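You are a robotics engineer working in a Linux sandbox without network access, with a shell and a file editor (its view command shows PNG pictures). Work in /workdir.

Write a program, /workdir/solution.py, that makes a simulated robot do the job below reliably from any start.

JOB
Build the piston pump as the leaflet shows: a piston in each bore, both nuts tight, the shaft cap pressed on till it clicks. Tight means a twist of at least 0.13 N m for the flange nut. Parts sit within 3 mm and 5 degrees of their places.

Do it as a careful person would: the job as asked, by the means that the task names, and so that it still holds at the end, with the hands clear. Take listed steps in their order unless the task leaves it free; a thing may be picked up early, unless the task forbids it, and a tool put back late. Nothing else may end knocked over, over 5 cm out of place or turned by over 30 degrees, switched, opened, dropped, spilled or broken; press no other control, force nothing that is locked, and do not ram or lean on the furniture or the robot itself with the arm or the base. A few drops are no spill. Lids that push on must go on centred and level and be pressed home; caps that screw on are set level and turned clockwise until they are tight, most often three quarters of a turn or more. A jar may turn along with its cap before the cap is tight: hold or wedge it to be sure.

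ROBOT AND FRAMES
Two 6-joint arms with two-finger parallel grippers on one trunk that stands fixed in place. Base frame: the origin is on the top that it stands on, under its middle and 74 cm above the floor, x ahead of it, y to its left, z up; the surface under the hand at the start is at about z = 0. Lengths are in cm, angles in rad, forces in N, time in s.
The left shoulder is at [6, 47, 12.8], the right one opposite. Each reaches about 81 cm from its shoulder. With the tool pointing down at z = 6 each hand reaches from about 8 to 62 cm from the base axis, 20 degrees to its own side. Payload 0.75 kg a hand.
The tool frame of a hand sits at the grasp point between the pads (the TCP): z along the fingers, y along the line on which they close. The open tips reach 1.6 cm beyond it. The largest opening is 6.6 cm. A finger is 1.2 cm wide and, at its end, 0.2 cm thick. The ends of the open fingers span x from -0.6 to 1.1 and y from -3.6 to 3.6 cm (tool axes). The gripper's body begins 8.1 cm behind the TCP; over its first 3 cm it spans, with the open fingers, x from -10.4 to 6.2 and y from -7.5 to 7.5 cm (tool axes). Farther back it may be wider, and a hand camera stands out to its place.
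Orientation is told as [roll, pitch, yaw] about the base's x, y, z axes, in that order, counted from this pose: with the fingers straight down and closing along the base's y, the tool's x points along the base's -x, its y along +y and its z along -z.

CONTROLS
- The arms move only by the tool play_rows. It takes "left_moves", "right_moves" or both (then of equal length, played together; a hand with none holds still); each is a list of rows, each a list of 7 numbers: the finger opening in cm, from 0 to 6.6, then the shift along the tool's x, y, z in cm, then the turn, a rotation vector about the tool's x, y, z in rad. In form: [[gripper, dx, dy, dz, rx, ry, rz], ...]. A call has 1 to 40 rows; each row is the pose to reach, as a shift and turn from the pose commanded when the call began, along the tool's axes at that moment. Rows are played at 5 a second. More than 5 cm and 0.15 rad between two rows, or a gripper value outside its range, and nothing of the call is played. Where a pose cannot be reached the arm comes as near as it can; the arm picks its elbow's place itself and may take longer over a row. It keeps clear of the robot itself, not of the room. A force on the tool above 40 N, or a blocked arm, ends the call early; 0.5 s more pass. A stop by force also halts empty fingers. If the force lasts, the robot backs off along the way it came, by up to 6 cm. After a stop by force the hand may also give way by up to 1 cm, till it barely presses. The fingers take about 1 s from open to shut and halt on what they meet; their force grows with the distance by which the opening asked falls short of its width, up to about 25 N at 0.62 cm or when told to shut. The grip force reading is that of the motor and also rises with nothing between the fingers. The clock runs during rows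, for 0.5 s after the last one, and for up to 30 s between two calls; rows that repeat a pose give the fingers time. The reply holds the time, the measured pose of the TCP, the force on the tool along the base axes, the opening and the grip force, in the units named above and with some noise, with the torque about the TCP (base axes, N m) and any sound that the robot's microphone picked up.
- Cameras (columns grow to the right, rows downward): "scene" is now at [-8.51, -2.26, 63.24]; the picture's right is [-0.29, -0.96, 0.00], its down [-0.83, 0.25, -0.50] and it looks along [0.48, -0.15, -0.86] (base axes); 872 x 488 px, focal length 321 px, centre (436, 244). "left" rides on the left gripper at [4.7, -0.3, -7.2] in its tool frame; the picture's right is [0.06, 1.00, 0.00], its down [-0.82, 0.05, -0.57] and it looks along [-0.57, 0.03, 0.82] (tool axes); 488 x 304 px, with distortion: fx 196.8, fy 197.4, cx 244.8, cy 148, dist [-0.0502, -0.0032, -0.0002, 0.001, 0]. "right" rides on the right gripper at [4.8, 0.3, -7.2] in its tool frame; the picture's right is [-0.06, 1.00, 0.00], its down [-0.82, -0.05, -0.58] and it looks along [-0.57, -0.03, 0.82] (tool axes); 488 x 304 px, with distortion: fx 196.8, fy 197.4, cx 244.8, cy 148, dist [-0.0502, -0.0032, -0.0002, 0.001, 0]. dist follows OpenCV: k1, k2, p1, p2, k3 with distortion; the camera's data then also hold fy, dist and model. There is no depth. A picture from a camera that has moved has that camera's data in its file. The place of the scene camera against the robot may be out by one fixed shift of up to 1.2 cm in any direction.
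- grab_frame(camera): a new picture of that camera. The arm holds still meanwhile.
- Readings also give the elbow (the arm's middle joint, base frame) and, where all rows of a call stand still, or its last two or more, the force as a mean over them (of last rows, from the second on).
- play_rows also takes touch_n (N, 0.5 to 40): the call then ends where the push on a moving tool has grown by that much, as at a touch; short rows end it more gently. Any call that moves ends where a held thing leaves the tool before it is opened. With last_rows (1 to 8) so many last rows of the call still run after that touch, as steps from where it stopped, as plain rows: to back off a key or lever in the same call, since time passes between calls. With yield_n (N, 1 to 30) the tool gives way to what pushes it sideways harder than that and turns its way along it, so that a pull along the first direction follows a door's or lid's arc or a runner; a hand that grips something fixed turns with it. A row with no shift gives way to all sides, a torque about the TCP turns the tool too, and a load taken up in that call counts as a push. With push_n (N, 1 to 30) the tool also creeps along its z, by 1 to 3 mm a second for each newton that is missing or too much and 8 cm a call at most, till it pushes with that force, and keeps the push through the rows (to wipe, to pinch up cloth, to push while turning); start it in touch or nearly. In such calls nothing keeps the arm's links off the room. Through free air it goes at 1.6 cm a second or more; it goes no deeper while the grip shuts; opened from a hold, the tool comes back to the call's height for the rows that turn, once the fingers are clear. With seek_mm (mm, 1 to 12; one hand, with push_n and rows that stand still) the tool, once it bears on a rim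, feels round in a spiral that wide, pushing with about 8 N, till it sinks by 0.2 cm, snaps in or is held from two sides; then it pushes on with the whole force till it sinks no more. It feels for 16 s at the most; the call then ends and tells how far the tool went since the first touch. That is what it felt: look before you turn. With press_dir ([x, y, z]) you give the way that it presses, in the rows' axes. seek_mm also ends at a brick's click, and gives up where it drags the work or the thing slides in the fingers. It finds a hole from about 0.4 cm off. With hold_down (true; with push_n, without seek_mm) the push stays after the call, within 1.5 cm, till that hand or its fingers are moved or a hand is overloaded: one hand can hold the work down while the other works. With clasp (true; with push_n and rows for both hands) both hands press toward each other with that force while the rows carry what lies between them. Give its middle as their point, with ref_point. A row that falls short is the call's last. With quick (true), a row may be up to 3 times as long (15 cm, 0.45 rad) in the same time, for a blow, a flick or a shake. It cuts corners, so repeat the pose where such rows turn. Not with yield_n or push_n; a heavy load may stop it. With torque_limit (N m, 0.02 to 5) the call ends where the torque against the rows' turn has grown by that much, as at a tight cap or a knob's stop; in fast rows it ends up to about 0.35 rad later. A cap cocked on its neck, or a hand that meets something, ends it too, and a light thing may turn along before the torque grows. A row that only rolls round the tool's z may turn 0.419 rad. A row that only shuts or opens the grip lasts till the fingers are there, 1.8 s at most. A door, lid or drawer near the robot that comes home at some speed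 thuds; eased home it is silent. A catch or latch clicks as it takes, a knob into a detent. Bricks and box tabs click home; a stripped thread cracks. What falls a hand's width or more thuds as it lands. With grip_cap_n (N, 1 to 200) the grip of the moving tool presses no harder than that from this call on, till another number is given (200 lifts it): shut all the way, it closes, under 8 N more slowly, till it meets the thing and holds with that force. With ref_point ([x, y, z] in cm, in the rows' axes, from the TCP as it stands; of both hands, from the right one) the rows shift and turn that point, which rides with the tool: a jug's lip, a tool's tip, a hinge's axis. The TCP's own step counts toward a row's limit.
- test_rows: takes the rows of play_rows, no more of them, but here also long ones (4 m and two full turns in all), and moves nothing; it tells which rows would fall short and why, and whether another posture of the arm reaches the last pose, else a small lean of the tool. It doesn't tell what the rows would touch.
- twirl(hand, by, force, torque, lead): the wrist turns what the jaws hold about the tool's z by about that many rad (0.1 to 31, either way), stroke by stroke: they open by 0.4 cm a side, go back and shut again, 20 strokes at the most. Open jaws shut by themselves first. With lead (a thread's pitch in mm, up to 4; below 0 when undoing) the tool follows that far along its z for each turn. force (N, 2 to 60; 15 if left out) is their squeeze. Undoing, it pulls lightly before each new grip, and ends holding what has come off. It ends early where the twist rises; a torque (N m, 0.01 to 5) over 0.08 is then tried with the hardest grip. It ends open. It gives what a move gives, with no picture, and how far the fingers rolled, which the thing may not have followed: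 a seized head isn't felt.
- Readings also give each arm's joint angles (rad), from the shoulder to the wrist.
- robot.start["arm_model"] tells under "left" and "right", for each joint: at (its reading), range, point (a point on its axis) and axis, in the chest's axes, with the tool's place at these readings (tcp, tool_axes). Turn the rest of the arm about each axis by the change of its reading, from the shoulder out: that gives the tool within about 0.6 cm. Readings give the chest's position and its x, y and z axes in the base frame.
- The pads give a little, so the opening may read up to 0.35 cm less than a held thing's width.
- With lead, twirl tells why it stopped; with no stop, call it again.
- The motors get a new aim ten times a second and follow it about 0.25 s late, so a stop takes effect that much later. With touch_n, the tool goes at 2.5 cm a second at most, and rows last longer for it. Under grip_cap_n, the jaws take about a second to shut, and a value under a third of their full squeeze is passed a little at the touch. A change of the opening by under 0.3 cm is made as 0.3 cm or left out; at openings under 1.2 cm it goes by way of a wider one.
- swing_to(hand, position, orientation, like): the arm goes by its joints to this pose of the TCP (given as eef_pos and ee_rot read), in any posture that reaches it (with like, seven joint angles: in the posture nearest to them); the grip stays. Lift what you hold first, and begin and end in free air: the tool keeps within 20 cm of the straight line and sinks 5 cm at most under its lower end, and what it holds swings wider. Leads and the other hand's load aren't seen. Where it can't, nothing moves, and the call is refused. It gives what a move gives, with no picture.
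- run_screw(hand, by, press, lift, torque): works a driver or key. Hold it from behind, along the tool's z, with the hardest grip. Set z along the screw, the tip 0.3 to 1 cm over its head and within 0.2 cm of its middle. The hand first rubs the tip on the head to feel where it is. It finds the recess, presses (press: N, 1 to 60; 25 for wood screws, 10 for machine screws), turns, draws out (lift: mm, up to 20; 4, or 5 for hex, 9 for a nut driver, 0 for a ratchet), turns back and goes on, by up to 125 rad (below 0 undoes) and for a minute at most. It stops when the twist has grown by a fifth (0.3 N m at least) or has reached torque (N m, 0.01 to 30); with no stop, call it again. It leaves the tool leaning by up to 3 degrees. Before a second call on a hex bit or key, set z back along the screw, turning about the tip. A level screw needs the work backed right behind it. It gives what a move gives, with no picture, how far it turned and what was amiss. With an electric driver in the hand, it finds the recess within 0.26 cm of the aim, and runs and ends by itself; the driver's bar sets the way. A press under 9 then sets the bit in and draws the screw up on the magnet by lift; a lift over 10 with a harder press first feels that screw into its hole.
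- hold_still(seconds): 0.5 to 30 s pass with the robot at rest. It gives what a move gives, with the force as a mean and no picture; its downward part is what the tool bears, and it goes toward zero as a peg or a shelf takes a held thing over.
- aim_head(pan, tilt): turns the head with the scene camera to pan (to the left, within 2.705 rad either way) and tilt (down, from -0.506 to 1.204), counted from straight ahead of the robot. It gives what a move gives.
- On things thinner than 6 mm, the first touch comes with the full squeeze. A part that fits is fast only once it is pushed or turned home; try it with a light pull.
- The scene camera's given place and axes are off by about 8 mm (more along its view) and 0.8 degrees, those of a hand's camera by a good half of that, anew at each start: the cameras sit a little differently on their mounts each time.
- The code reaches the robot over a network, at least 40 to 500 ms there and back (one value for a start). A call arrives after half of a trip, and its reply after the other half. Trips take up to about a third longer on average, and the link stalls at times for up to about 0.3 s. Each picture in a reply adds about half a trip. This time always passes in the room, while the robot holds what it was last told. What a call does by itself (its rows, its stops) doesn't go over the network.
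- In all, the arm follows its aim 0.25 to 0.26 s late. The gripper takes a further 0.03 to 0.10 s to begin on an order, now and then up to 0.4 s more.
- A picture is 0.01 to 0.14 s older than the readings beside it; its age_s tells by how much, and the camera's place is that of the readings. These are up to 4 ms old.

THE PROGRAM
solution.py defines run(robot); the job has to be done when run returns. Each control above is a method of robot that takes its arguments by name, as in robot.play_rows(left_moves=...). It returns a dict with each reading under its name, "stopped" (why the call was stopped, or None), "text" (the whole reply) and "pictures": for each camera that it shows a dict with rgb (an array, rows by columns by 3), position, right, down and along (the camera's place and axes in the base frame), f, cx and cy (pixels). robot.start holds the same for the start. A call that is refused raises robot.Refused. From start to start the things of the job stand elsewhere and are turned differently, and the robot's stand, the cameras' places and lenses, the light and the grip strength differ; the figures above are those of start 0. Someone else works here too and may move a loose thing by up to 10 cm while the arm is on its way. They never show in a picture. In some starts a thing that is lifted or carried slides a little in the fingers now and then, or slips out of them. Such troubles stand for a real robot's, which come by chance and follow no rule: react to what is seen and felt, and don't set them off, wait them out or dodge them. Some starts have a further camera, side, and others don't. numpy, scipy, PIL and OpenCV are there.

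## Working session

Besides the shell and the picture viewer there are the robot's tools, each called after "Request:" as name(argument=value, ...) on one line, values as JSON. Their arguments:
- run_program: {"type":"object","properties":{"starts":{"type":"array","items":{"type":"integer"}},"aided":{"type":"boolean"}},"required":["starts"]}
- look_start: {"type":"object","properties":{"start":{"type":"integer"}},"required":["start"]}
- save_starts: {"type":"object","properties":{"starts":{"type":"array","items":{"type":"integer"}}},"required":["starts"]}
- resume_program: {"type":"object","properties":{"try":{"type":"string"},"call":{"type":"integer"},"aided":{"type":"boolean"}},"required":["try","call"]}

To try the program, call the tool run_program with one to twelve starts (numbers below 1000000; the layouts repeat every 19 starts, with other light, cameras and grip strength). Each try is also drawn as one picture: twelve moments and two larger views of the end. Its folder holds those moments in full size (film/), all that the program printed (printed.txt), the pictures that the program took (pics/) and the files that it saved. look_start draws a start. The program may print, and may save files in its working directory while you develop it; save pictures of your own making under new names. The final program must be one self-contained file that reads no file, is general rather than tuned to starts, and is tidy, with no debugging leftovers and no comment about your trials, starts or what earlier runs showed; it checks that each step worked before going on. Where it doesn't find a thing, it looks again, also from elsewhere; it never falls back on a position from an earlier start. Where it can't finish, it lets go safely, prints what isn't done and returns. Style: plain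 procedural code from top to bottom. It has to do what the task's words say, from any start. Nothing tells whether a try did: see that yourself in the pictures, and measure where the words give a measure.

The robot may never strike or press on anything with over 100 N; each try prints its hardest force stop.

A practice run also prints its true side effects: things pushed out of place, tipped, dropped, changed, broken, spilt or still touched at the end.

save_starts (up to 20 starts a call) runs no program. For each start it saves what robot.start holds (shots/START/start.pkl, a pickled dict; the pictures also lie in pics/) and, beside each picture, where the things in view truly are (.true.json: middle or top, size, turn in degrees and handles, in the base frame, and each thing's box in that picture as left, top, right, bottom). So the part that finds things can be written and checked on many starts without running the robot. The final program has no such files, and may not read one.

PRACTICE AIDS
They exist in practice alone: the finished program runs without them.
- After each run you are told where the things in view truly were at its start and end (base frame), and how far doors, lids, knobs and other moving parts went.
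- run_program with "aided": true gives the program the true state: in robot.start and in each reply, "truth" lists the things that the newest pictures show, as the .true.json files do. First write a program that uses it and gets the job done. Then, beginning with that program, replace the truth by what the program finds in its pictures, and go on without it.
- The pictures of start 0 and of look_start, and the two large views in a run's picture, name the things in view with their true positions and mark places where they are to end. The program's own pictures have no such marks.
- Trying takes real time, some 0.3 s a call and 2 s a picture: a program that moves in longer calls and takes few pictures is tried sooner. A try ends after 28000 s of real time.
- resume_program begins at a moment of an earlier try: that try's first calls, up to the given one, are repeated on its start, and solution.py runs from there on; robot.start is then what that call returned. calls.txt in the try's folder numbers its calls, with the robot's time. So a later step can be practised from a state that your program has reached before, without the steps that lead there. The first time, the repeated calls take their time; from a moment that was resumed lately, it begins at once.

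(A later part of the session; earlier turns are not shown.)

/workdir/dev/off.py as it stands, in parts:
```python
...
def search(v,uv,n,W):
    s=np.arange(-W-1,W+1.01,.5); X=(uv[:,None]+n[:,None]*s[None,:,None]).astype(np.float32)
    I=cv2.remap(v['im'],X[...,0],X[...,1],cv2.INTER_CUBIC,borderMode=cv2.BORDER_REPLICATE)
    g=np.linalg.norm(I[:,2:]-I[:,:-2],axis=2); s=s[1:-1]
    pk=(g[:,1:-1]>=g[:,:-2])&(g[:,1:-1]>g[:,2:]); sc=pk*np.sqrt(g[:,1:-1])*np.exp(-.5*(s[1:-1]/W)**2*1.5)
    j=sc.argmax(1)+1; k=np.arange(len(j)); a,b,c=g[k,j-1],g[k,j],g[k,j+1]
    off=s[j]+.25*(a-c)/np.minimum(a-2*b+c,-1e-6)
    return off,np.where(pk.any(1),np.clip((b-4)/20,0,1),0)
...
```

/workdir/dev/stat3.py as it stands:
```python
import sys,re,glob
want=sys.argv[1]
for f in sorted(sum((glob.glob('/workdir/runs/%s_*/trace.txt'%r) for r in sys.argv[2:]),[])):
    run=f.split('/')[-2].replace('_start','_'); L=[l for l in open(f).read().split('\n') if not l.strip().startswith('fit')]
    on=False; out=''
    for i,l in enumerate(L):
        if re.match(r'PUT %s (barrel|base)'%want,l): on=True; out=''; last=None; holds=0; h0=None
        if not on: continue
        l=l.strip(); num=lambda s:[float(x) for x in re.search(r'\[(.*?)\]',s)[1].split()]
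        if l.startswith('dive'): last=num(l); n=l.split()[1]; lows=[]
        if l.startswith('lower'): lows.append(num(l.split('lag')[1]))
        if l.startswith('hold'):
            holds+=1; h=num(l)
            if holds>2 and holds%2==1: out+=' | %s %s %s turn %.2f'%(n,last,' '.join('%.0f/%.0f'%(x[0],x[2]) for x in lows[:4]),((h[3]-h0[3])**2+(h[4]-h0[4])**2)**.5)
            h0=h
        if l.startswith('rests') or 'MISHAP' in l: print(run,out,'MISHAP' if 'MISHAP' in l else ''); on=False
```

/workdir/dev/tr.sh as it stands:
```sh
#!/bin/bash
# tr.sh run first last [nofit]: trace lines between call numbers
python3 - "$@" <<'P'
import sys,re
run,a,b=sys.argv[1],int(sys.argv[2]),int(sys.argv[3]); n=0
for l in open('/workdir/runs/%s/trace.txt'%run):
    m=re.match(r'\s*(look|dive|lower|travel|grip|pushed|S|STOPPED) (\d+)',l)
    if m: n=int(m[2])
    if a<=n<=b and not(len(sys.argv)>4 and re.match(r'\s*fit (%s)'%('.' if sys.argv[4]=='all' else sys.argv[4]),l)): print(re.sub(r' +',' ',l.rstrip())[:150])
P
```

```bash
cd /workdir/dev && python3 stat3.py 'piston \d' 060 061 066 067 072 2>&1 | grep '|' | python3 -c "
import sys,re
rows=[]
for l in sys.stdin:
    run=l.split()[0]; parts=l.split('|')[1:]
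    for k,p in enumerate(parts):
        v=[float(x) for x in re.search(r'\[(.*?)\]',p)[1].split(',')]
        ok=(k==len(parts)-1) and 'MISHAP' not in l
        rows.append((v[2],ok,run,p.strip()[:70]))
rows.sort()
for r in rows:
    if r[0]>3.4 or not r[1]: print(r)
print(len(rows))
"
```

```text
(1.3, False, '061_40', '281 [0.4, -1.1, 1.3] 3/7 4/9 3/10 3/12 turn 0.00 MISHAP')
(1.9, False, '066_55', '221 [1.5, 0.4, 1.9] 2/8 1/13 turn 0.01')
(2.0, False, '061_40', '271 [1.1, 0.3, 2.0] 1/5 2/5 3/5 2/5 turn 0.20')
(2.3, False, '066_55', '212 [1.4, -0.5, 2.3] 2/7 3/12 turn 0.01')
(2.9, False, '066_43', '323 [-0.3, -0.7, 2.9] 2/6 4/11 4/11 turn 0.04')
(3.4, False, '061_47', '324 [0.9, -0.2, 3.4] 2/6 2/11 turn 0.02')
(3.5, True, '061_44', '388 [0.2, 0.2, 3.5] 1/3 1/3 1/4 1/4 turn 0.04')
(3.5, True, '061_50', '250 [0.2, -0.0, 3.5] 0/3 0/4 1/5 2/3 turn 0.01')
(3.5, True, '067_85', '378 [0.6, -0.4, 3.5] 1/4 2/4 2/4 3/5 turn 0.04')
(3.5, True, '067_90', '199 [1.3, 0.4, 3.5] 2/4 3/6 4/6 3/4 turn 0.03')
(3.5, True, '072_101', '409 [0.6, -0.3, 3.5] 1/4 1/4 1/4 1/3 turn 0.02')
(3.5, True, '072_106', '358 [0.8, 0.1, 3.5] 1/3 2/4 2/5 2/4 turn 0.01')
(3.6, True, '061_45', '225 [1.5, -0.3, 3.6] 2/6 3/8 3/8 3/10 turn 0.05')
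(3.6, True, '066_55', '280 [1.4, 0.1, 3.6] 1/5 2/6 2/5 3/6 turn 0.01')
(3.6, True, '072_111', '291 [1.9, -0.6, 3.6] 2/4 2/7 2/4 3/7 turn 0.01')
(3.6, True, '072_112', '198 [0.4, 0.7, 3.6] 2/5 2/4 4/7 3/5 turn 0.03')
(3.6, True, '072_95', '347 [1.9, -0.3, 3.6] 1/6 1/1 1/2 1/1 turn 0.00')
(3.7, True, '060_26', '280 [1.5, -0.4, 3.7] 2/6 3/6 3/6 3/8 turn 0.05')
(3.7, True, '061_41', '198 [1.0, -0.1, 3.7] 2/3 3/4 3/9 3/7 turn 0.04')
(3.7, True, '061_50', '486 [1.5, -0.9, 3.7] 2/6 3/4 2/3 2/5 turn 0.01')
(3.8, True, '067_79', '203 [0.3, -0.1, 3.8] 1/4 1/4 2/4 2/4 turn 0.05')
(3.8, True, '067_90', '279 [0.5, 0.4, 3.8] 1/6 2/4 3/6 4/8 turn 0.01')
(3.9, False, '066_43', '334 [-0.3, -1.1, 3.9] 3/7 4/12 4/12 turn 0.10')
(3.9, True, '061_47', '373 [1.8, 0.2, 3.9] 1/5 2/7 3/6 4/7 turn 0.07')
(3.9, True, '066_68', '273 [0.1, -0.2, 3.9] 1/6 2/5 3/8 3/7 turn 0.03')
(3.9, True, '067_90', '318 [0.2, 0.6, 3.9] 1/3 2/4 2/5 2/3 turn 0.02')
(4.0, False, '061_50', '382 [1.8, -0.3, 4.0] 2/6 3/6 2/7 3/11 turn 0.12')
(4.0, True, '061_50', '334 [0.5, -0.0, 4.0] 2/7 3/8 3/7 3/8 turn 0.06')
(4.1, True, '061_51', '370 [1.1, -0.6, 4.1] 2/7 3/8 4/7 3/9 turn 0.06')
(4.1, True, '066_63', '363 [0.9, -0.3, 4.1] 2/6 3/6 2/4 3/7 turn 0.05')
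(4.1, True, '066_71', '209 [1.0, 0.5, 4.1] 2/5 3/4 2/2 1/5 turn 0.03')
(4.1, True, '067_89', '225 [2.0, -0.2, 4.1] 2/6 3/5 4/9 4/8 turn 0.07')
(4.1, True, '072_106', '280 [0.9, 0.3, 4.1] 1/5 1/5 2/7 2/6 turn 0.04')
(4.3, False, '061_50', '412 [0.9, 0.2, 4.3] 1/5 3/6 3/8 3/8 turn 0.10')
(4.3, False, '072_104', '405 [1.0, -0.6, 4.3] 2/8 4/12 turn 0.09')
(4.3, False, '072_104', '413 [1.3, -1.8, 4.3] 3/8 4/12 5/13 turn 0.25 MISHAP')
(4.3, True, '061_41', '314 [0.9, -0.0, 4.3] 2/5 2/6 3/6 4/8 turn 0.05')
(4.4, False, '067_89', '381 [2.5, -0.3, 4.4] 4/7 5/12 turn 0.15')
(4.4, False, '072_104', '395 [1.9, -0.9, 4.4] 3/8 4/10 6/9 6/12 turn 0.07')
(4.4, True, '066_55', '234 [0.6, -0.4, 4.4] 0/5 1/11 2/9 3/9 turn 0.04')
(4.5, False, '072_105', '333 [-0.0, -0.5, 4.5] 1/8 2/11 3/11 3/10 turn 0.00 MISHAP')
(4.5, True, '061_40', '404 [-0.9, -0.3, 4.5] 1/7 2/10 1/1 0/3 turn 0.04')
(4.6, False, '072_101', '321 [2.9, -0.1, 4.6] 4/8 6/11 3/13 turn 0.09')
(4.8, False, '061_44', '293 [1.2, -0.4, 4.8] 2/7 4/10 4/11 3/11 turn 0.04')
(4.8, False, '061_44', '303 [1.2, 0.1, 4.8] 1/8 5/11 4/12 turn 0.04')
(4.8, False, '061_51', '203 [1.5, 0.2, 4.8] 1/8 3/11 2/11 2/11 turn 0.09')
(4.8, True, '066_71', '328 [0.9, 0.3, 4.8] 2/6 4/8 3/6 3/8 turn 0.05')
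(4.9, False, '061_50', '394 [2.4, -0.9, 4.9] 2/8 4/12 3/13 3/13 turn 0.00')
(4.9, False, '066_56', '322 [0.7, -0.6, 4.9] 2/6 5/8 5/12 turn 0.00')
(5.2, False, '061_45', '207 [1.5, -0.4, 5.2] 2/8 5/11 4/11 turn 0.12')
(5.2, False, '061_47', '415 [1.6, -0.5, 5.2] 2/8 4/10 5/11 5/11 turn 0.11')
(5.2, False, '061_47', '425 [2.6, -0.7, 5.2] 4/8 5/12 turn 0.15')
(5.3, False, '061_51', '213 [1.4, -1.1, 5.3] 2/8 4/12 turn 0.11')
(5.3, False, '067_89', '215 [2.1, 0.8, 5.3] 2/8 4/11 4/12 turn 0.14')
(5.4, False, '067_89', '389 [2.0, 0.0, 5.4] 3/8 3/12 turn 0.05')
(5.5, False, '061_45', '217 [3.6, -1.2, 5.5] 3/8 5/12 5/13 turn 0.10')
(5.7, False, '067_88', '363 [2.4, -0.3, 5.7] 3/8 4/12 turn 0.07')
(6.1, False, '061_50', '374 [0.6, -0.2, 6.1] 2/8 3/11 turn 0.10')
(6.3, False, '061_50', '404 [2.0, -1.1, 6.3] 3/8 4/13 4/14 turn 0.09')
(6.8, False, '072_101', '311 [3.2, -0.3, 6.8] 2/8 4/8 4/12 turn 0.08')
(9.7, False, '061_50', '424 [3.5, -1.7, 9.7] 3/8 4/12 5/16 turn 0.00 MISHAP')
289
```

```bash
cd /workdir/dev && cat mc.py; cat lib.py; R=/workdir/runs; python3 mc.py /tmp/a.jpg 3 1.2 380 200 720 480 $R/072_start105/o326.jpg $R/072_start105/o330.jpg $R/072_start105/o340.jpg $R/072_start105/o342.jpg $R/072_start104/o391.jpg $R/072_start104/o400.jpg
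```

```text
# mc.py out cols scale x0 y0 x1 y1 files : montage of crops
import sys,cv2,numpy as np
o,c,s=sys.argv[1],int(sys.argv[2]),float(sys.argv[3]); x0,y0,x1,y1=map(int,sys.argv[4:8]); I=[]
for f in sys.argv[8:]:
    im=cv2.resize(cv2.imread(f)[y0:y1,x0:x1],None,fx=s,fy=s,interpolation=cv2.INTER_CUBIC); cv2.putText(im,f[-22:-4],(4,16),0,0.55,(0,255,255),1); I.append(im)
I+=[0*I[0]]*(-len(I)%c); cv2.imwrite(o,np.vstack([np.hstack(I[k:k+c]) for k in range(0,len(I),c)]))
import glob,pickle,types,sys,time,json
exec(compile(''.join(open(f).read() for f in sorted(glob.glob('/workdir/dev/src/*.py'))),'src','exec'))
np.set_printoptions(precision=3,suppress=True,linewidth=220)
def overlay(view,names,S=3,col=((255,0,255),(0,255,255),(0,255,0),(0,0,255),(255,255,0))):
    im=cv2.resize(np.clip(view['image'],0,255).astype(np.uint8),None,fx=S,fy=S,interpolation=cv2.INTER_CUBIC)[...,::-1].copy()
    for k,n in enumerate(names):
        e,_=visible_edges(view,n)
        for u in project(view,moved(inv(pose_of(view['camera']))@pose_of(n),e[:,:3])): cv2.circle(im,tuple(np.round(((u+.5)*S-.5)*16).astype(int).tolist()),int(5*S+2),col[k%len(col)],-1,cv2.LINE_AA,4)
    return im
def sheet(ims,cols,f):
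    ims=ims+[0*ims[0]]*(-len(ims)%cols); cv2.imwrite(f,np.vstack([np.hstack(ims[k:k+cols]) for k in range(0,len(ims),cols)]))
def reset(start):
    ARMS.clear(); BODIES.clear(); STATE.clear(); begin(types.SimpleNamespace(start=start))
_S={}
def states(run):
    if run not in _S: _S.clear(); _S[run]=pickle.load(open('/workdir/runs/%s/states.pkl'%run,'rb'))
    return _S[run]
def st(run,n):
    hand,chain,blob,pic=states(run)[n]; a,b,s=pickle.loads(blob)
    for D,d in((ARMS,a),(BODIES,b),(STATE,s)): D.clear(); D.update(d)
    STATE.setdefault('leads',[]); return view_of(hand,pic)
def crop(view,im,name,size=300,S=3,z=None):
    p=moved(inv(pose_of(view['camera']))@pose_of(name),np.array([0,0,part_of(name).height/2 if z is None else z])); u=(project(view,p)*S).astype(int)
    im=cv2.copyMakeBorder(im,size,size,size,size,0); u=np.clip(u,0,np.array(im.shape[1::-1])-2*size)+size
    return im[u[1]-size//2:u[1]+size//2,u[0]-size//2:u[0]+size//2].copy()
def label(im,t): cv2.putText(im,t,(3,14),0,0.45,(0,255,255),1); return im
def sup_overlay(view,name,pose,S=6,edges=None):
    e=visible_edges(view,name)[0] if edges is None else edges
    px,nm,_=linearised(view,e,pose); off,cl=nearest_edges(view,px,nm,1.5); w=cl*np.exp(-(off/0.9)**2)
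    im=cv2.resize(np.clip(view['image']*1.25,0,255).astype(np.uint8),None,fx=S,fy=S,interpolation=cv2.INTER_CUBIC)[...,::-1].copy()
    for u,x in zip(px,w): cv2.circle(im,tuple(np.round(((u+.5)*S-.5)*16).astype(int).tolist()),30,(255*(1-x),255*x,255*(1-x)),-1,cv2.LINE_AA,4)
    return im
def ckload(run,tag):
    a,b,s=pickle.loads(pickle.load(open('/workdir/runs/%s/ck.pkl'%run,'rb'))[tag][1])
    for D,d in((ARMS,a),(BODIES,b),(STATE,s)): D.clear(); D.update(d)
```

View /tmp/a.jpg

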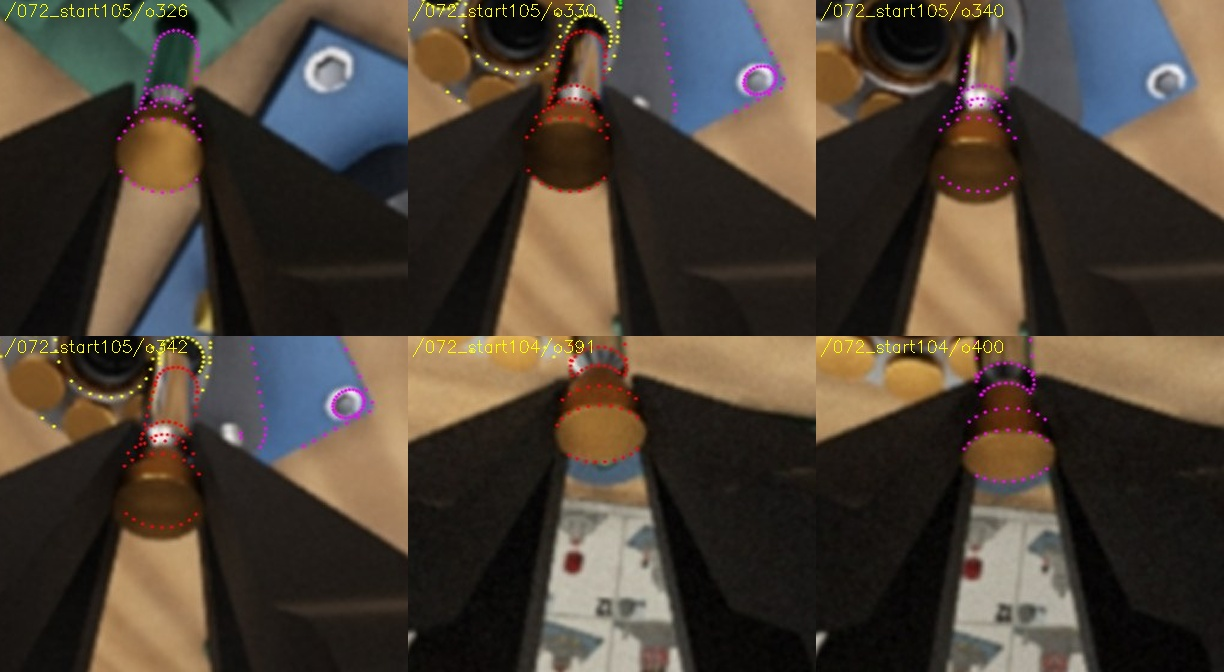

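```bash
cd /workdir/dev && grep -n "STEP 14" -A400 /workdir/runs/072_start101/trace.txt | grep -v '    fit' | grep -v '    S ' | grep -v 'grip .* width 1.[67]' | cut -c1-140 | head -120; ls /workdir/runs/072_start101 | grep -v '^o' 
```

```text
1791:STEP 14 nuts
1792-HAND OVER nut 1
1793-TAKE nut 1 left tilt 0.75 [68.81 15.18  1.14]
1794-  travel 684 right [ 32. -47.  36.] miss [ 0.02  0.1  -0.02] t 1154.7
1795-  travel 685 left [62.84 17.42 13.94] miss [ 0.17  0.07 -0.11] t 1159.1
1796-  look 686 left
1802-  travel 687 left [68.34 15.37  7.56] miss [ 0.09 -0.18 -0.16] t 1161.2
1803-    dive 688 [-0.8 -1.  -2.4] rot [ -2. -10.   1.] n 3 trim [ 0.  7. -7.  1.  2. -1.]
1804-  look 689 left
1810-    dive 690 [-0.   0.6 -1. ] rot [-4. -4. -3.] n 4 trim [ 0.  6. -3.  1. -1. -0.]
1811-  grip 691 0 -> width 2.04 force 31.9
1812-!! MISHAP nut 1 ['hand_over', 'carry', 'take'] [68.76 15.21  1.17]
1813-== checkpoint mishap691 call 691 t 1166.2 cpu 120
1816-  grip 692 3.24 -> width 3.26 force 0.0
1817-    slide 693 [68.4  15.66  6.77]
1818-  LOOK AT [68.76 15.21  0.  ] 24 0
1819-  travel 694 left [52.7  23.34 24.  ] miss [0.08 0.04 0.09] t 1172.9
1820-  look 695 left
1829-  LOOK AT [49.23  3.77  1.08] 8 0
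1830-  travel 696 left [47.11  5.89  9.08] miss [ 0.2   0.14 -0.01] t 1177.3
1831-  look 697 left
1834-  LOOK AT [44.95  3.56  1.08] 8 0
1835-  travel 698 left [42.95  5.8   9.08] miss [ 0.11 -0.01  0.29] t 1179.3
1836-  look 699 left
1839-  LOOK AT [61.25 24.9   3.88] 8 0
1840-  travel 700 left [58.46 26.02 11.88] miss [ 0.09  0.06 -0.13] t 1183.4
1841-  look 701 left
1851-  LOOK AT [47.47  6.36  4.08] 8 0
1852-  travel 702 left [45.33  8.46 12.08] miss [ 0.17 -0.07  0.47] t 1187.4
1853-  look 703 left
1862-  LOOK AT [77.76 15.21  0.  ] 24 0
1863-  travel 704 left [55.82 24.93 24.  ] miss [0.08 0.11 0.28] t 1191.0
1864-  look 705 left
1869-!! FOUND nut 1 shaft rack [68.97 15.3   1.18  0.    0.    1.85]
1870-HAND OVER nut 1
1871-TAKE nut 1 left tilt 0.90 [68.97 15.3   1.18]
1872-  travel 706 left [59.22 13.98 13.8 ] miss [ 0.1   0.07 -0.13] t 1206.3
1873-  look 707 left
1879-  travel 708 left [68.32 15.16  7.55] miss [-0.04 -0.   -0.05] t 1208.5
1880-    dive 709 [ 0.4  0.4 -1.1] rot [ 4. -1. -2.] n 3 trim [-0.  4. -2.  2. -1. -0.]
1881-  look 710 left
1887-    dive 711 [ 0.6  0.  -2.1] rot [ 2. -2. -3.] n 4 trim [-0.  1.  3.  3. -3. -1.]
1888-    dive 712 [-1.2  0.7 -3.2] rot [-4. -9. -2.] n 5 trim [-0. -1.  4.  5. -5. -3.]
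1889-    dive 713 [0.5 0.2 0.7] rot [ 2. -1. -0.] n 6 trim [-1. -1.  7.  7. -6. -5.]
1891-    slide 715 [68.3  15.22  6.93]
1892-  look 716 left
1896-  hold True [-1.32  0.02 -1.65  0.85  0.73  1.56]
1897-PUT nut 1 None [35. -6.  0.  0.  0.  0.]
1898-  travel 718 left [35.09 -5.34  5.01] miss [0.35 0.15 0.09] t 1229.4
1899-  look 719 left
1906-  hold True [-1.4   0.03 -1.56  0.88  0.79  1.51]
1907-    dive 720 [ 0.3 -1.3 -0.4] rot [-1.  6.  3.] n 1 trim [ 2. -2.  5. -7.  1.  3.]
1908-  look 721 left
1913-  hold True [-1.41  0.04 -1.55  0.87  0.79  1.51]
1914-    dive 722 [-0.9  1.   0. ] rot [ 1. -1. -3.] n 2 trim [ 1. -1.  2. -4. -0.  1.]
1915-    dive 723 [0.7 0.5 1.8] rot [ 8. -1.  1.] n 2 trim [ 1. -1.  2. -4. -0.  1.]
1916-    lower 724 [35.05 -5.28  2.21] lag [-0.1  0.6  1.2] [6.3, -6.2, -2.1]
1917-    lower 725 [35.11 -5.49  2.22] lag [2.1 0.  4.1] [-4.2, 4.6, 3.7]
1918-    lower 726 [35.11 -5.52  2.2 ] lag [ 2.3 -0.1  6.8] [0.7, -0.8, 7.3]
1919-  pushed 726 left 0.12 [ 2.5 -0.1  1.2]
1920-  look 727 left
1924-  hold True [-1.4   0.04 -1.5   0.86  0.79  1.51]
1925-  grip 728 2.8 -> width 2.81 force 0.1
1926-    slide 729 [35.18 -5.47  5.42]
1927-  look 730 left
1931-  rests nut 1 [ 0.02 -0.61  0.04 -0.    0.   -0.09]
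1932-TAKE nut 1 left tilt 0.60 [35.02 -6.61  0.04]
1933-  travel 731 left [35.42 -2.23 14.05] miss [0.25 0.04 0.05] t 1247.0
1934-  look 732 left
1938-  travel 733 left [35.03 -6.22  6.47] miss [-0.   -0.02 -0.29] t 1248.8
1939-    dive 734 [-0.2 -1.2  1.3] rot [-2.  4.  3.] n 1 trim [ 3.  3. -0. -6. -1.  3.]
1940-  look 735 left
1944-    dive 736 [-1.3  1.1 -0.3] rot [-0. -1.  2.] n 2 trim [ 2.  4. -3. -4. -1. -1.]
1945-    dive 737 [1.4 0.2 1. ] rot [2. 0. 1.] n 3 trim [ 2.  3.  0. -4. -2. -1.]
1946-    dive 738 [ 0.1 -0.5 -0.8] rot [-2. -2. -1.] n 4 trim [ 2.  2.  1. -5. -3.  1.]
1947-  grip 739 0 -> width 1.59 force 32.0
1948-    slide 740 [34.97 -6.03  5.93]
1949-  look 741 left
1957-  hold True [-0.68  0.   -1.75  0.48  0.48  1.5 ]
1958-PUT nut 1 base [ 6.8  0.   5.2  0.   0.  -0.9]
1959-  travel 742 left [46.25 -2.65 11.87] miss [ 0.02 -0.17 -0.17] t 1263.9
1960-  look 743 left
1968-  hold True [-0.64  0.01 -1.81  0.48  0.49  1.5 ]
1969-    dive 744 [-0.  -1.6  0.9] rot [ 3. -3.  3.] n 1 trim [ 1.  2. -0.  6. -1. -4.]
1970-  look 745 left
1978-  hold True [-0.61  0.01 -1.86  0.48  0.49  1.5 ]
1979-    dive 746 [-0.   1.2  0.8] rot [-2.  4.  0.] n 2 trim [ 1.  3. -0.  4. -1. -4.]
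1980-    dive 747 [-0.8  1.  -0.1] rot [-2.  4.  0.] n 3 trim [ 1.  4. -3.  2.  1. -4.]
1981-    dive 748 [-0.1  1.   0.7] rot [-3.  1. -2.] n 4 trim [ 1.  4. -2. -0. -1. -3.]
1982-    dive 749 [0.6 0.5 0.1] rot [-1. -1. -3.] n 5 trim [ 1.  3. -0. -1. -2. -1.]
1983-    dive 750 [2.4 0.2 9. ] rot [17. 10. -3.] n 5 trim [ 1.  3. -0. -1. -2. -1.]
1984-    lower 751 [46.28 -2.68  9.2 ] lag [2.3 0.2 7.9] [0.4, -1.4, 7.9]
1985-  pushed 751 left 0.99 [2.4 0.2 9.9]
1986-  look 752 left
1990-  hold True [-0.58  0.01 -1.91  0.48  0.5   1.49]
1991-    slide 753 [46.16 -2.72  9.75]
1992-  look 754 left
1998-  hold True [-0.5  -0.   -2.02  0.47  0.49  1.49]
1999-    dive 755 [-0.7 -0.1 -0.2] rot [ 0. -1.  0.] n 6 trim [ 1.  4. -2. -1. -1. -2.]
2000-    dive 756 [ 2.7 -0.4  7.5] rot [18. 11.  1.] n 6 trim [ 1.  4. -2. -1. -1. -2.]
2001-    lower 757 [46.07 -2.52  9.13] lag [ 2.4 -0.3  8. ] [-3.5, 2.6, 6.7]
2002-    lower 758 [46.07 -2.51  9.14] lag [ 2.3 -0.2  8.7] [-1.9, 2.3, 6.9]
2003-  pushed 758 left 0.86 [ 2.4 -0.2  8.6]
2004-  look 759 left
2008-  hold True [-0.5  -0.01 -2.02  0.48  0.51  1.48]
2009-    slide 760 [46.12 -2.46  9.92]
2010-  look 761 left
2016-  hold True [-0.5  -0.01 -2.03  0.48  0.52  1.47]
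2017-    dive 762 [ 0.2  0.7 -0.4] rot [ 0. -1. -3.] n 7 trim [ 0.  4. -2. -1. -1. -0.]
2018-    dive 763 [ 0.9  0.7 -0.1] rot [ 3. -1. -4.] n 8 trim [ 0.  3. -1. -1. -0.  1.]
2019-    dive 764 [-1.1  0.2 -0.7] rot [ 0. -4. -2.] n 9 trim [-0.  4. -3. -0. -0.  1.]
2020-    dive 765 [ 0.3 -0.2 -0.5] rot [-3.  1.  3.] n 10 trim [-0.  3. -2. -1. -1. -0.]
2021-    dive 766 [ 2.3 -0.2  7.1] rot [11. 10. -0.] n 10 trim [-0.  3. -2. -1. -1. -0.]
2022-    lower 767 [46.16 -2.65  9.06] lag [ 2.6 -0.3  7.9] [1.1, -1.4, 10.1]
2023-    lower 768 [46.21 -2.75  9.09] lag [ 3.8 -0.5  9.6] [1.1, -2.3, 11.4]
2024-  pushed 768 left 0.83 [ 3.9 -0.5  8.3]
2025-  look 769 left
2029-  hold True [-0.5  -0.01 -2.01  0.48  0.52  1.47]
2030-    slide 770 [46.27 -2.67  9.87]
2031-  look 771 left
calls.txt
ck.pkl
film
film.png
log.pkl
pics
printed.txt
solution.py
trace.txt
```

```bash
cd /workdir/dev && awk 'NR>2031' /workdir/runs/072_start101/trace.txt | grep -v '    fit' | grep -v '    S ' | grep -v 'grip .* width 1.[67]' | grep -v 'dive\|look \|lower\|slide' | cut -c1-140 | head -120
```

```text
  hold True [-0.52 -0.01 -1.99  0.49  0.53  1.47]
  pushed 778 left 0.79 [ 2.8 -0.6  7.9]
  hold True [-0.53 -0.   -1.97  0.49  0.53  1.47]
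  hold True [-0.53 -0.01 -1.97  0.5   0.53  1.47]
  pushed 786 left 0.91 [2.8 0.2 9.1]
  hold True [-0.52 -0.01 -1.97  0.49  0.53  1.48]
  hold True [-0.53 -0.   -1.98  0.5   0.53  1.48]
  pushed 793 left 0.77 [ 0.5 -0.3  7.7]
  hold True [-0.56 -0.   -1.96  0.52  0.55  1.47]
  hold True [-0.56  0.   -1.95  0.52  0.55  1.47]
  pushed 800 left 0.88 [4.4 0.2 8.8]
  hold True [-0.56  0.   -1.96  0.52  0.55  1.47]
  hold True [-0.54  0.   -1.98  0.52  0.55  1.47]
!! MISHAP nut 1 ['carry', 'put', 'insert'] [46.83 -3.25  7.83]
== checkpoint mishap803 call 803 t 1347.8 cpu 145
  travel 804 left [53.    6.    5.89] miss [-0.12 -0.16 -0.14] t 1351.8
  pushed 812 left 0.06 [1.7 0.2 0.6]
  grip 813 2.83 -> width 2.81 force 0.0
  LOOK AT [53.87  5.28  0.  ] 24 0
  travel 815 left [42.56 15.13 24.  ] miss [-0.02  0.15 -0.01] t 1368.6
  LOOK AT [54.47  4.92  0.88] 8 0
  travel 817 left [49.94  8.86  8.88] miss [ 0.05  0.13 -0.26] t 1372.5
  LOOK AT [54.47  4.92  0.88] 8 0.9
  travel 819 left [45.62  3.27  8.88] miss [ 0.17  0.08 -0.24] t 1378.3
!! FOUND nut 1 None [54.27  5.11 -0.09 -0.01  0.01  0.85]
TAKE nut 1 left tilt 0.60 [54.27  5.11 -0.09]
  travel 821 left [50.89  8.06 14.05] miss [-0.04  0.02  0.15] t 1382.3
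  travel 823 left [53.98  5.32  6.36] miss [ 0.04  0.04 -0.21] t 1384.1
  hold True [-0.98 -0.01 -2.19  0.46  0.47  1.52]
PUT nut 1 base [ 6.8   0.    5.2   0.    0.   -1.35]
  travel 831 left [46.44 -2.66 12.41] miss [ 0.14 -0.05 -0.18] t 1396.3
  hold True [-0.97 -0.   -2.19  0.46  0.46  1.52]
  hold True [-0.96 -0.   -2.2   0.46  0.46  1.52]
  hold True [-0.93 -0.   -2.26  0.45  0.46  1.52]
  grip 838 2.8 -> width 2.81 force 0.1
  rests nut 1 [ 0.  -0.   1.1 -0.   0.   0. ]
  travel 840 left [46.21 -2.58 12.49] miss [ 0.06  0.11 -0.15] t 1407.4
  nut [ 6.84  0.02  6.21 -0.06  0.03 -1.33]
  grip 848 0 -> width 2.07 force 32.1
  grip 849 2.8 -> width 2.77 force 0.0
  nut [6.82 0.02 6.14 0.   0.03 1.36]
  TIGHT False
  travel 852 left [46.21 -2.58 12.34] miss [-0.04  0.04  0.05] t 1423.6
  nut [6.86 0.03 6.16 0.01 0.03 1.33]
STOPPED 858 stopped in row 4 (left hand): the torque grew by the amount asked; the commanded pose is n
  grip 867 2.8 -> width 2.81 force 0.0
  nut [ 6.86  0.04  6.15 -0.    0.01  0.61]
  TIGHT False
  travel 871 left [46.21 -2.58 12.34] miss [ 0.06 -0.   -0.1 ] t 1445.8
  nut [ 6.87  0.04  6.19 -0.    0.03  0.61]
STOPPED 958 stopped in row 4 (left hand): the torque grew by the amount asked; the commanded pose is n
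  grip 968 2.8 -> width 2.81 force 0.1
  nut [6.85 0.03 5.49 0.   0.02 0.57]
  TIGHT True
HAND OVER nut 2
TAKE nut 2 left tilt 0.60 [67.47 20.2   1.11]
  travel 972 left [64.93 22.85 14.05] miss [-0.06 -0.17  0.18] t 1641.4
  travel 974 left [67.25 20.43  7.54] miss [-0.01 -0.11 -0.01] t 1643.1
  hold True [-0.8   0.   -2.04  0.77  0.21  2.53]
PUT nut 2 None [35.  -6.   0.   0.   0.   1.2]
  travel 982 left [34.92 -5.54  5.15] miss [ 0.18  0.04 -0.04] t 1657.6
  hold True [-0.81  0.01 -2.04  0.76  0.2   2.52]
  hold True [-0.8   0.   -2.04  0.76  0.2   2.53]
  pushed 990 left 0.11 [ 2.6 -0.8  1.1]
  hold True [-0.79  0.01 -2.06  0.75  0.2   2.53]
  grip 992 2.8 -> width 2.81 force 0.1
  rests nut 2 [-0.4   0.25  0.02 -0.    0.    0.  ]
TAKE nut 2 right tilt 0.15 [34.62 -6.28  0.02]
  travel 995 left [32. 47. 36.] miss [-0.12 -0.02  0.02] t 1678.1
  travel 996 right [34.78 -6.16 14.17] miss [ 0.14 -0.14 -0.23] t 1682.5
  hold True [-0.32 -0.   -2.24  0.03  0.12  0.52]
PUT nut 2 base [-6.8   0.    5.2   0.    0.    0.45]
  travel 1004 right [ 46.52 -16.6   12.31] miss [ 0.15  0.01 -0.29] t 1695.8
  hold True [-0.29 -0.   -2.25  0.03  0.1   0.52]
  hold True [-0.27 -0.   -2.26  0.02  0.09  0.52]
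  pushed 1011 left -0.08 [ 1.   0.2 -0.8]
  hold True [-0.23  0.   -2.28  0.02  0.06  0.52]
  grip 1013 2.8 -> width 2.81 force 0.1
  rests nut 2 [-0.   0.   1.1  0.   0.   0. ]
  travel 1015 right [ 46.53 -16.89  12.45] miss [ 0.01 -0.18  0.03] t 1709.9
  nut [-6.87  0.    6.33 -0.02 -0.01  0.46]
  grip 1020 0 -> width 1.59 force 31.9
STOPPED 1129 stopped in row 5 (right hand): the torque grew by the amount asked; the commanded pose is 
  grip 1134 2.8 -> width 2.81 force 0.0
  nut [-6.86  0.    5.36  0.01 -0.02 -2.84]
  TIGHT True
== checkpoint s14 call 1136 t 1891.8 cpu 175
STEP 15 cap
HAND OVER cap
TAKE cap left tilt 0.45 [66.51 25.14  1.1 ]
  travel 1138 right [ 32. -47.  36.] miss [ 0.04  0.08 -0.12] t 1907.2
  travel 1139 left [65.31 25.49 14.13] miss [ 0.11  0.09 -0.01] t 1911.4
  travel 1141 left [66.48 25.15  7.88] miss [ 0.14 -0.12  0.18] t 1913.0
  grip 1147 0 -> width 2.07 force 32.4
  hold True [-0.82  0.01 -2.1   0.46  0.27  2.05]
PUT cap None [35.   -3.    0.    0.    0.    0.75]
  travel 1150 left [34.96 -2.85  5.25] miss [0.26 0.12 0.02] t 1929.9
  hold True [-0.85  0.01 -2.05  0.51  0.29  2.04]
  hold True [-0.87  0.01 -2.05  0.52  0.29  2.04]
  hold True [-0.86 -0.   -2.04  0.52  0.29  2.04]
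  grip 1157 3.2 -> width 3.18 force 0.0
  rests cap [ 0.02  0.05 -0.02  0.   -0.   -0.02]
TAKE cap right tilt 0.30 [34.98 -2.95 -0.02]
  travel 1160 left [32. 47. 36.] miss [-0.09 -0.1   0.04] t 1947.1
  travel 1161 right [35.01 -2.88 14.17] miss [ 0.01  0.04 -0.21] t 1951.7
  grip 1166 0 -> width 2.07 force 32.2
  hold True [-0.71  0.01 -2.25 -0.09  0.33 -0.44]
PUT cap barrel [ 0.    0.   10.25  0.    0.    1.35]
  travel 1169 right [46.51 -9.76 21.8 ] miss [-0.    0.   -0.03] t 1962.8
  hold True [-0.71  0.01 -2.25 -0.09  0.33 -0.44]
  hold True [-0.73  0.01 -2.24 -0.09  0.34 -0.44]
  pushed 1180 left -0.03 [-0.2  0.1 -0.3]
  hold True [-0.72  0.01 -2.25 -0.09  0.34 -0.44]
  grip 1182 3.2 -> width 3.18 force 0.0
  rests cap [-0.   -0.    0.25  0.    0.   -0.  ]
PRESS ['cap']
  travel 1184 right [46.76 -9.54 22.32] miss [ 0.   -0.01  0.02] t 1984.2
  onseat cap True [-0.04  0.02  0.02 -0.01 -0.    0.1 ]
!! TEXT heard: snap
  pushed 1193 left 0.69 [ 0.6 -0.2  6.9]
```

View /workdir/runs/072_start101/film.png

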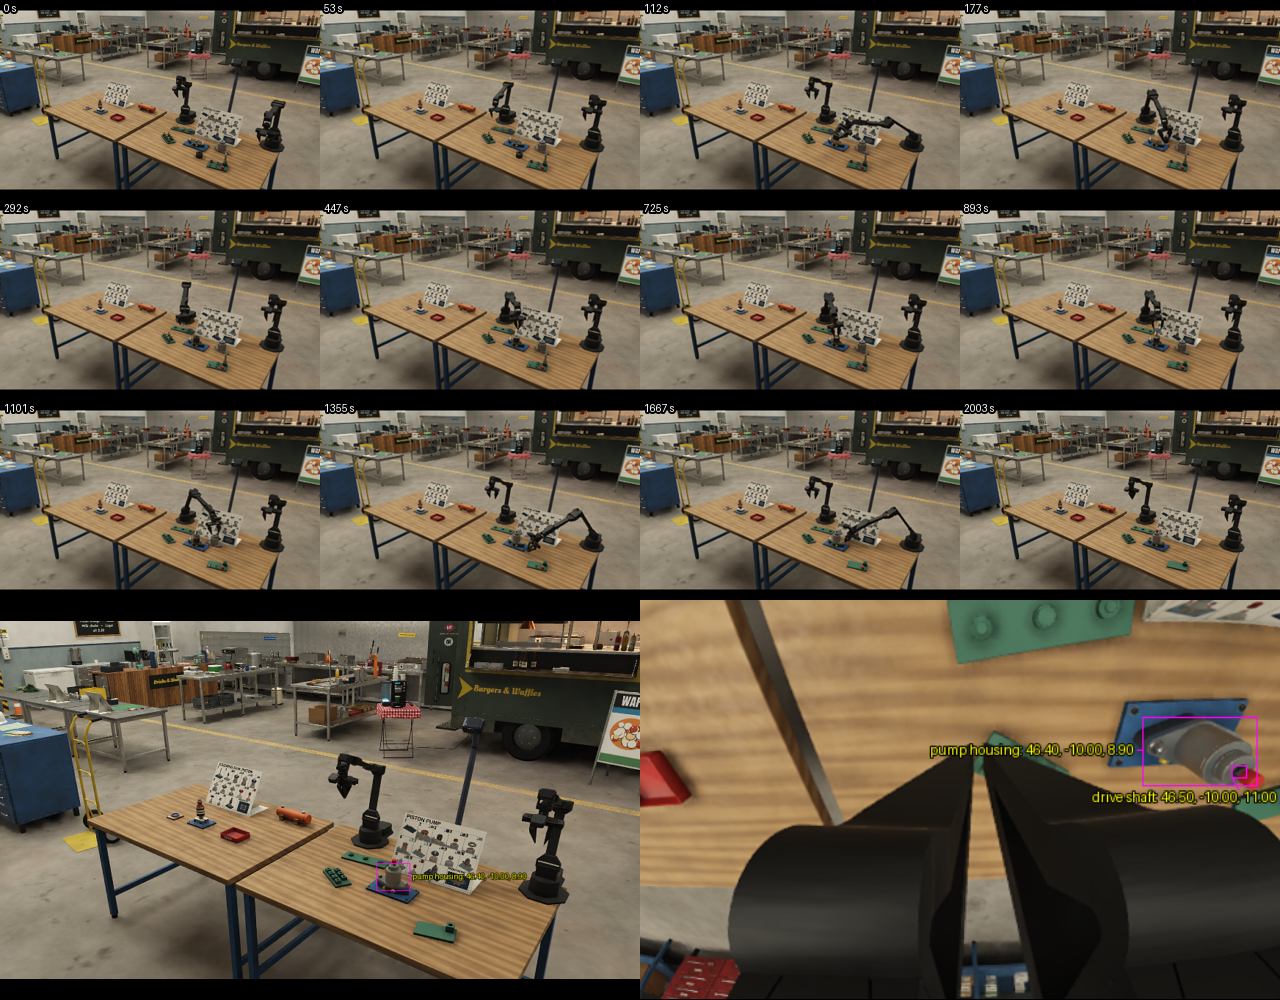

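```bash
cd /workdir/dev && ./tr.sh 072_start101 853 868 all | grep -v dive; echo; ./tr.sh 072_start101 872 970 all | grep -v 'grip' | awk 'NR<14 || NR>44'; echo;  ./tr.sh 072_start101 1112 1136 all| grep -v 'grip'; grep -n "nut" /workdir/runs/072_start101/printed.txt | head
```

```text
 look 853 left
 nut [6.86 0.03 6.16 0.01 0.03 1.33]
 S 856 [46.27 -2.47 8.15] q6 -0.107 [ 0 -27 -13 1 2 -2] 0.0 [-4.5, 3.5, -1.5] 2.77 1429.5
 grip 857 0 -> width 1.74 force 32.1
STOPPED 858 stopped in row 4 (left hand): the torque grew by the amount asked; the commanded pose is n
 S 858 [46.27 -2.5 8.33] q6 0.415 [0 0 0 0 0 0] -0.05 [3.1, -4.3, 4.2] 1.66 1432.1
 S 859 [46.27 -2.49 8.33] q6 0.430 [-2 -1 1 5 -2 15] 0.04 [3.7, -4.0, 3.4] 1.66 1433.1
 S 860 [46.28 -2.49 8.34] q6 0.460 [-2 -1 2 6 -2 15] 0.03 [0.1, 0.1, 0.3] 1.66 1434.0
 S 861 [46.28 -2.49 8.33] q6 0.489 [-2 2 -5 7 4 16] 0.04 [6.4, -7.1, 6.9] 1.66 1435.0
 S 862 [46.28 -2.49 8.35] q6 0.522 [-2 1 -3 7 2 12] 0.05 [-3.8, 5.0, -1.3] 1.7 1436.0
 S 863 [46.29 -2.49 8.35] q6 0.546 [-2 0 0 6 0 18] 0.06 [-2.1, 3.2, -0.7] 1.7 1437.0
 S 864 [46.29 -2.48 8.35] q6 0.580 [-2 3 -7 7 6 14] 0.03 [6.7, -7.6, 8.1] 1.7 1437.9
 S 865 [46.29 -2.48 8.36] q6 0.616 [-2 3 -6 7 5 9] 0.06 [-3.6, 4.4, 0.6] 1.7 1438.9
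 S 866 [46.3 -2.47 8.37] q6 0.638 [-2 4 -7 5 6 17] 0.08 [-4.2, 3.9, -0.6] 1.74 1439.9
 grip 867 2.8 -> width 2.81 force 0.0
 slide 868 [46.52 -2.4 13.39]

 look 872 left
 nut [ 6.87 0.04 6.19 -0. 0.03 0.61]
 dive 873 [0.4 0.3 1.3] rot [ 3. -2. -0.] n 3 trim [ 2. 5. -4. -1. 2. -0.]
 dive 874 [0.4 1.1 0. ] rot [ 1. 1. -3.] n 4 trim [ 2. 5. -5. -1. 3. -0.]
 S 875 [46.29 -2.48 8.03] q6 0.610 [ 0 -31 -10 -1 3 1] 0.01 [6.5, -7.4, 1.3] 2.81 1451.0
 S 877 [46.32 -2.45 8.29] q6 0.929 [ -1 -27 -11 3 2 12] 0.01 [4.4, -3.9, 2.0] 1.78 1453.3
 S 878 [46.34 -2.52 8.83] q6 -0.098 [ -1 -25 -3 0 -4 -10] 0.02 [3.7, -4.0, 1.6] 2.59 1455.5
 S 880 [46.23 -2.62 8.79] q6 0.932 [ -1 -24 -7 6 0 8] 0.05 [2.1, -1.7, 4.0] 1.7 1459.1
 S 881 [46.23 -2.53 8.51] q6 -0.106 [ -2 -22 -8 1 -3 -2] 0.01 [-6.2, 7.2, -2.0] 2.59 1461.5
 S 883 [46.27 -2.56 8.53] q6 0.926 [ -2 -21 -11 2 3 14] 0.05 [3.8, -3.3, 3.8] 1.74 1465.2
 S 884 [46.26 -2.55 8.6 ] q6 -0.103 [ -2 -17 -11 -1 1 -5] -0.03 [-2.4, 0.8, -0.4] 2.66 1467.1
 S 886 [46.27 -2.54 8.6 ] q6 0.924 [ -3 -18 -10 1 -1 15] 0.04 [-4.1, 5.9, 0.9] 1.7 1470.7
 S 887 [46.25 -2.56 8.3 ] q6 -0.104 [ -2 -19 -12 -1 2 -4] -0.01 [0.4, 0.1, 0.8] 2.63 1473.4
 S 935 [46.27 -2.59 8.25] q6 -0.094 [ -2 -11 -7 0 -4 -12] -0.02 [-0.9, 1.6, 0.7] 2.63 1565.7
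 S 937 [46.22 -2.65 8.15] q6 0.924 [ -1 -12 -10 0 1 16] 0.05 [3.1, -2.6, 10.1] 1.74 1569.2
 S 938 [46.24 -2.61 8.16] q6 -0.099 [ -1 -12 -8 -3 -1 -8] 0.01 [-6.9, 9.0, -2.0] 2.63 1571.4
 S 940 [46.21 -2.66 8.15] q6 0.928 [ -2 -12 -8 3 0 12] 0.06 [0.0, -1.2, 7.1] 1.74 1575.0
 S 941 [46.19 -2.64 8.12] q6 -0.102 [ -1 -13 -6 1 -2 -5] -0.01 [-2.5, 3.1, -0.4] 2.63 1577.5
 S 943 [46.23 -2.6 8.08] q6 0.928 [ -2 -13 -7 1 -1 13] 0.05 [3.8, -2.6, 8.1] 1.74 1581.2
 S 944 [46.26 -2.54 7.97] q6 -0.095 [ -2 -17 -3 -2 -4 -12] -0.01 [-5.0, 5.3, -0.7] 2.63 1583.4
 S 946 [46.21 -2.58 8.09] q6 0.928 [ -1 -18 4 -1 -11 13] 0.02 [-4.7, 6.5, 1.9] 1.74 1586.9
 S 947 [46.19 -2.53 7.86] q6 -0.105 [ -2 -16 -6 -3 -4 -2] -0.01 [-6.1, 8.3, -1.0] 2.63 1589.2
 S 949 [46.25 -2.54 7.98] q6 0.930 [ -3 -17 0 1 -7 10] 0.03 [-7.0, 8.3, -0.3] 1.74 1593.0
 S 950 [46.22 -2.57 7.71] q6 -0.094 [ -3 -14 -15 1 6 -14] 0.01 [0.5, 0.2, 1.8] 2.66 1595.6
 S 952 [46.27 -2.54 7.78] q6 0.928 [ -4 -17 -7 2 -1 12] 0.05 [1.0, 0.8, 1.9] 1.78 1599.2
 S 953 [46.24 -2.62 7.9 ] q6 -0.095 [ -3 -17 -2 1 -3 -13] 0.0 [-4.6, 5.9, -0.3] 2.59 1601.4
 S 955 [46.24 -2.6 7.83] q6 0.926 [ -3 -18 -3 0 -3 14] 0.02 [0.7, -0.3, 3.7] 1.78 1604.9
 S 956 [46.16 -2.58 7.58] q6 -0.099 [ -1 -19 -7 -2 -1 -9] 0.03 [-2.1, 3.8, 0.0] 2.59 1606.7
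STOPPED 958 stopped in row 4 (left hand): the torque grew by the amount asked; the commanded pose is n
 S 958 [46.22 -2.47 7.62] q6 0.391 [0 0 0 0 0 0] -0.01 [-5.0, 5.5, 0.2] 1.66 1609.4
 S 959 [46.22 -2.47 7.62] q6 0.403 [-2 -1 1 6 -1 18] 0.04 [3.9, -4.8, 4.4] 1.66 1610.4
 S 960 [46.23 -2.45 7.61] q6 0.439 [-3 0 0 10 0 12] 0.06 [3.4, -3.1, 3.0] 1.66 1611.4
 S 961 [46.24 -2.46 7.62] q6 0.465 [-2 -2 5 5 -4 16] 0.08 [-5.9, 6.4, -6.3] 1.66 1612.4
 S 962 [46.24 -2.46 7.62] q6 0.499 [-2 -2 3 5 -3 12] 0.02 [4.0, -4.1, 3.8] 1.7 1613.3
 S 963 [46.26 -2.46 7.62] q6 0.524 [-2 -4 8 6 -7 17] -0.01 [5.2, -4.9, 4.5] 1.7 1614.3
 S 964 [46.26 -2.45 7.62] q6 0.559 [-3 -2 4 9 -3 12] 0.0 [4.2, -3.7, 3.2] 1.7 1615.3
 S 965 [46.26 -2.45 7.63] q6 0.584 [-1 2 -4 3 4 17] 0.05 [0.1, 1.0, 0.5] 1.7 1616.3
 S 966 [46.26 -2.45 7.64] q6 0.616 [-2 1 -3 3 3 15] 0.05 [-1.1, 2.8, -3.6] 1.7 1617.2
 S 967 [46.26 -2.45 7.65] q6 0.640 [-1 0 0 2 0 21] 0.06 [-5.4, 7.1, -6.4] 1.74 1618.2
 slide 969 [46.43 -2.46 11.83]
 look 970 left
 nut [6.85 0.03 5.49 0. 0.02 0.57]
 TIGHT True
HAND OVER nut 2
TAKE nut 2 left tilt 0.60 [67.47 20.2 1.11]

 S 1112 [ 46.55 -16.85 7.78] q6 -1.526 [ -4 -18 5 -1 -8 -17] 0.0 [2.2, 1.1, 1.1] 2.63 1858.8
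 S 1114 [ 46.56 -16.85 7.76] q6 -0.508 [ -4 -17 2 1 -5 13] 0.03 [1.6, 1.6, 1.2] 1.63 1861.6
 S 1115 [ 46.55 -16.87 7.72] q6 -1.528 [ -4 -18 6 0 -9 -15] 0.0 [2.0, 0.6, 0.7] 2.63 1863.3
 S 1117 [ 46.53 -16.89 7.67] q6 -0.510 [ -3 -17 2 -1 -5 15] 0.06 [2.0, 1.9, 2.4] 1.63 1866.5
 S 1118 [ 46.57 -16.9 7.63] q6 -1.526 [ -3 -18 4 0 -5 -17] 0.0 [1.9, 0.8, 0.8] 2.63 1868.3
 S 1120 [ 46.54 -16.9 7.58] q6 -0.510 [ -4 -19 4 2 -6 15] -0.01 [0.3, 0.3, 1.2] 1.63 1871.2
 S 1121 [ 46.51 -16.88 7.55] q6 -1.533 [ -4 -19 3 -1 -5 -10] 0.02 [2.7, 2.4, 2.4] 2.63 1873.0
 S 1123 [ 46.54 -16.87 7.54] q6 -0.511 [ -4 -19 3 1 -3 15] 0.06 [4.0, 3.3, 1.7] 1.63 1875.8
 S 1124 [ 46.41 -16.91 7.44] q6 -1.531 [ -4 -19 0 -2 -5 -11] 0.01 [-2.0, -1.6, -0.9] 2.63 1877.5
 S 1126 [ 46.55 -16.84 7.45] q6 -0.508 [ -5 -20 1 2 2 12] 0.03 [2.5, 3.5, 0.8] 1.63 1880.3
 S 1127 [ 46.38 -16.95 7.44] q6 -1.535 [ -4 -18 -4 -2 -4 -7] 0.0 [-0.2, 1.3, 0.0] 2.63 1882.3
STOPPED 1129 stopped in row 5 (right hand): the torque grew by the amount asked; the commanded pose is
 S 1129 [ 46.54 -16.99 7.43] q6 -0.808 [0 0 0 0 0 0] -0.19 [-0.8, -0.3, 0.6] 1.63 1885.2
 S 1130 [ 46.54 -16.99 7.43] q6 -0.810 [ 0 0 0 0 0 32] -0.01 [-3.8, -3.5, 0.1] 1.63 1886.1
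 S 1131 [ 46.55 -16.98 7.43] q6 -0.792 [ 0 -1 1 -1 -1 44] 0.27 [-1.8, -1.3, 0.2] 1.63 1887.1
 S 1132 [ 46.55 -16.98 7.43] q6 -0.757 [ 0 0 1 0 -1 39] 0.28 [-2.2, -2.0, 0.0] 1.63 1888.1
 S 1133 [ 46.55 -16.99 7.43] q6 -0.737 [ 0 -1 1 1 -1 49] 0.31 [-2.0, -0.9, 0.5] 1.63 1889.0
 slide 1135 [ 46.62 -16.75 11.9 ]
 look 1136 right
 nut [-6.86 0. 5.36 0.01 -0.02 -2.84]
 TIGHT True
== checkpoint s14 call 1136 t 1891.8 cpu 175
STEP 15 cap
HAND OVER cap
TAKE cap left tilt 0.45 [66.51 25.14 1.1 ]
1:691 MISHAP nut 1 ['hand_over', 'carry', 'take'] [68.76 15.21  1.17]
2:705 FOUND nut 1 shaft rack [68.97 15.3   1.18  0.    0.    1.85]
3:803 MISHAP nut 1 ['carry', 'put', 'insert'] [46.83 -3.25  7.83]
4:820 FOUND nut 1 None [54.27  5.11 -0.09 -0.01  0.01  0.85]
```

```bash
cd /workdir/dev && grep -h "TIGHT True" -B1 /workdir/runs/0{61,66,67,72}_*/trace.txt | grep nut | awk '{print $0}' | sed 's/\[/ /; s/\]/ /' | awk '{print $4}' | sort -n | tr '\n' ' '; echo; grep -h "^ *nut" /workdir/runs/072_start101/trace.txt; cat /tmp/redo.log; ls /workdir/runs/072_start10[145]/states.pkl
```

```text
5.22 5.24 5.27 5.28 5.29 5.29 5.3 5.3 5.31 5.31 5.31 5.31 5.32 5.32 5.32 5.33 5.33 5.33 5.33 5.33 5.33 5.34 5.34 5.34 5.34 5.34 5.34 5.35 5.35 5.35 5.35 5.36 5.36 5.36 5.36 5.37 5.37 5.37 5.37 5.37 5.38 5.38 5.38 5.38 5.38 5.38 5.38 5.38 5.38 5.39 5.39 5.39 5.39 5.39 5.39 5.4 5.4 5.4 5.41 5.41 5.41 5.42 5.43 5.43 5.43 5.43 5.43 5.43 5.44 5.45 5.46 5.46 5.46 5.46 5.47 5.49 5.5 
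  nut [ 6.84  0.02  6.21 -0.06  0.03 -1.33]
  nut [6.82 0.02 6.14 0.   0.03 1.36]
  nut [6.86 0.03 6.16 0.01 0.03 1.33]
  nut [ 6.86  0.04  6.15 -0.    0.01  0.61]
  nut [ 6.87  0.04  6.19 -0.    0.03  0.61]
  nut [6.85 0.03 5.49 0.   0.02 0.57]
  nut [-6.87  0.    6.33 -0.02 -0.01  0.46]
  nut [-6.86  0.    5.36  0.01 -0.02 -2.84]
Stopped, because the piston 7 was not found. Not done: piston in bore 7, piston in bore 3, shaft, thrust plate, bearing, housing, nuts, cap
072_start105 [469] 470 155
/workdir/runs/072_start105/states.pkl
```

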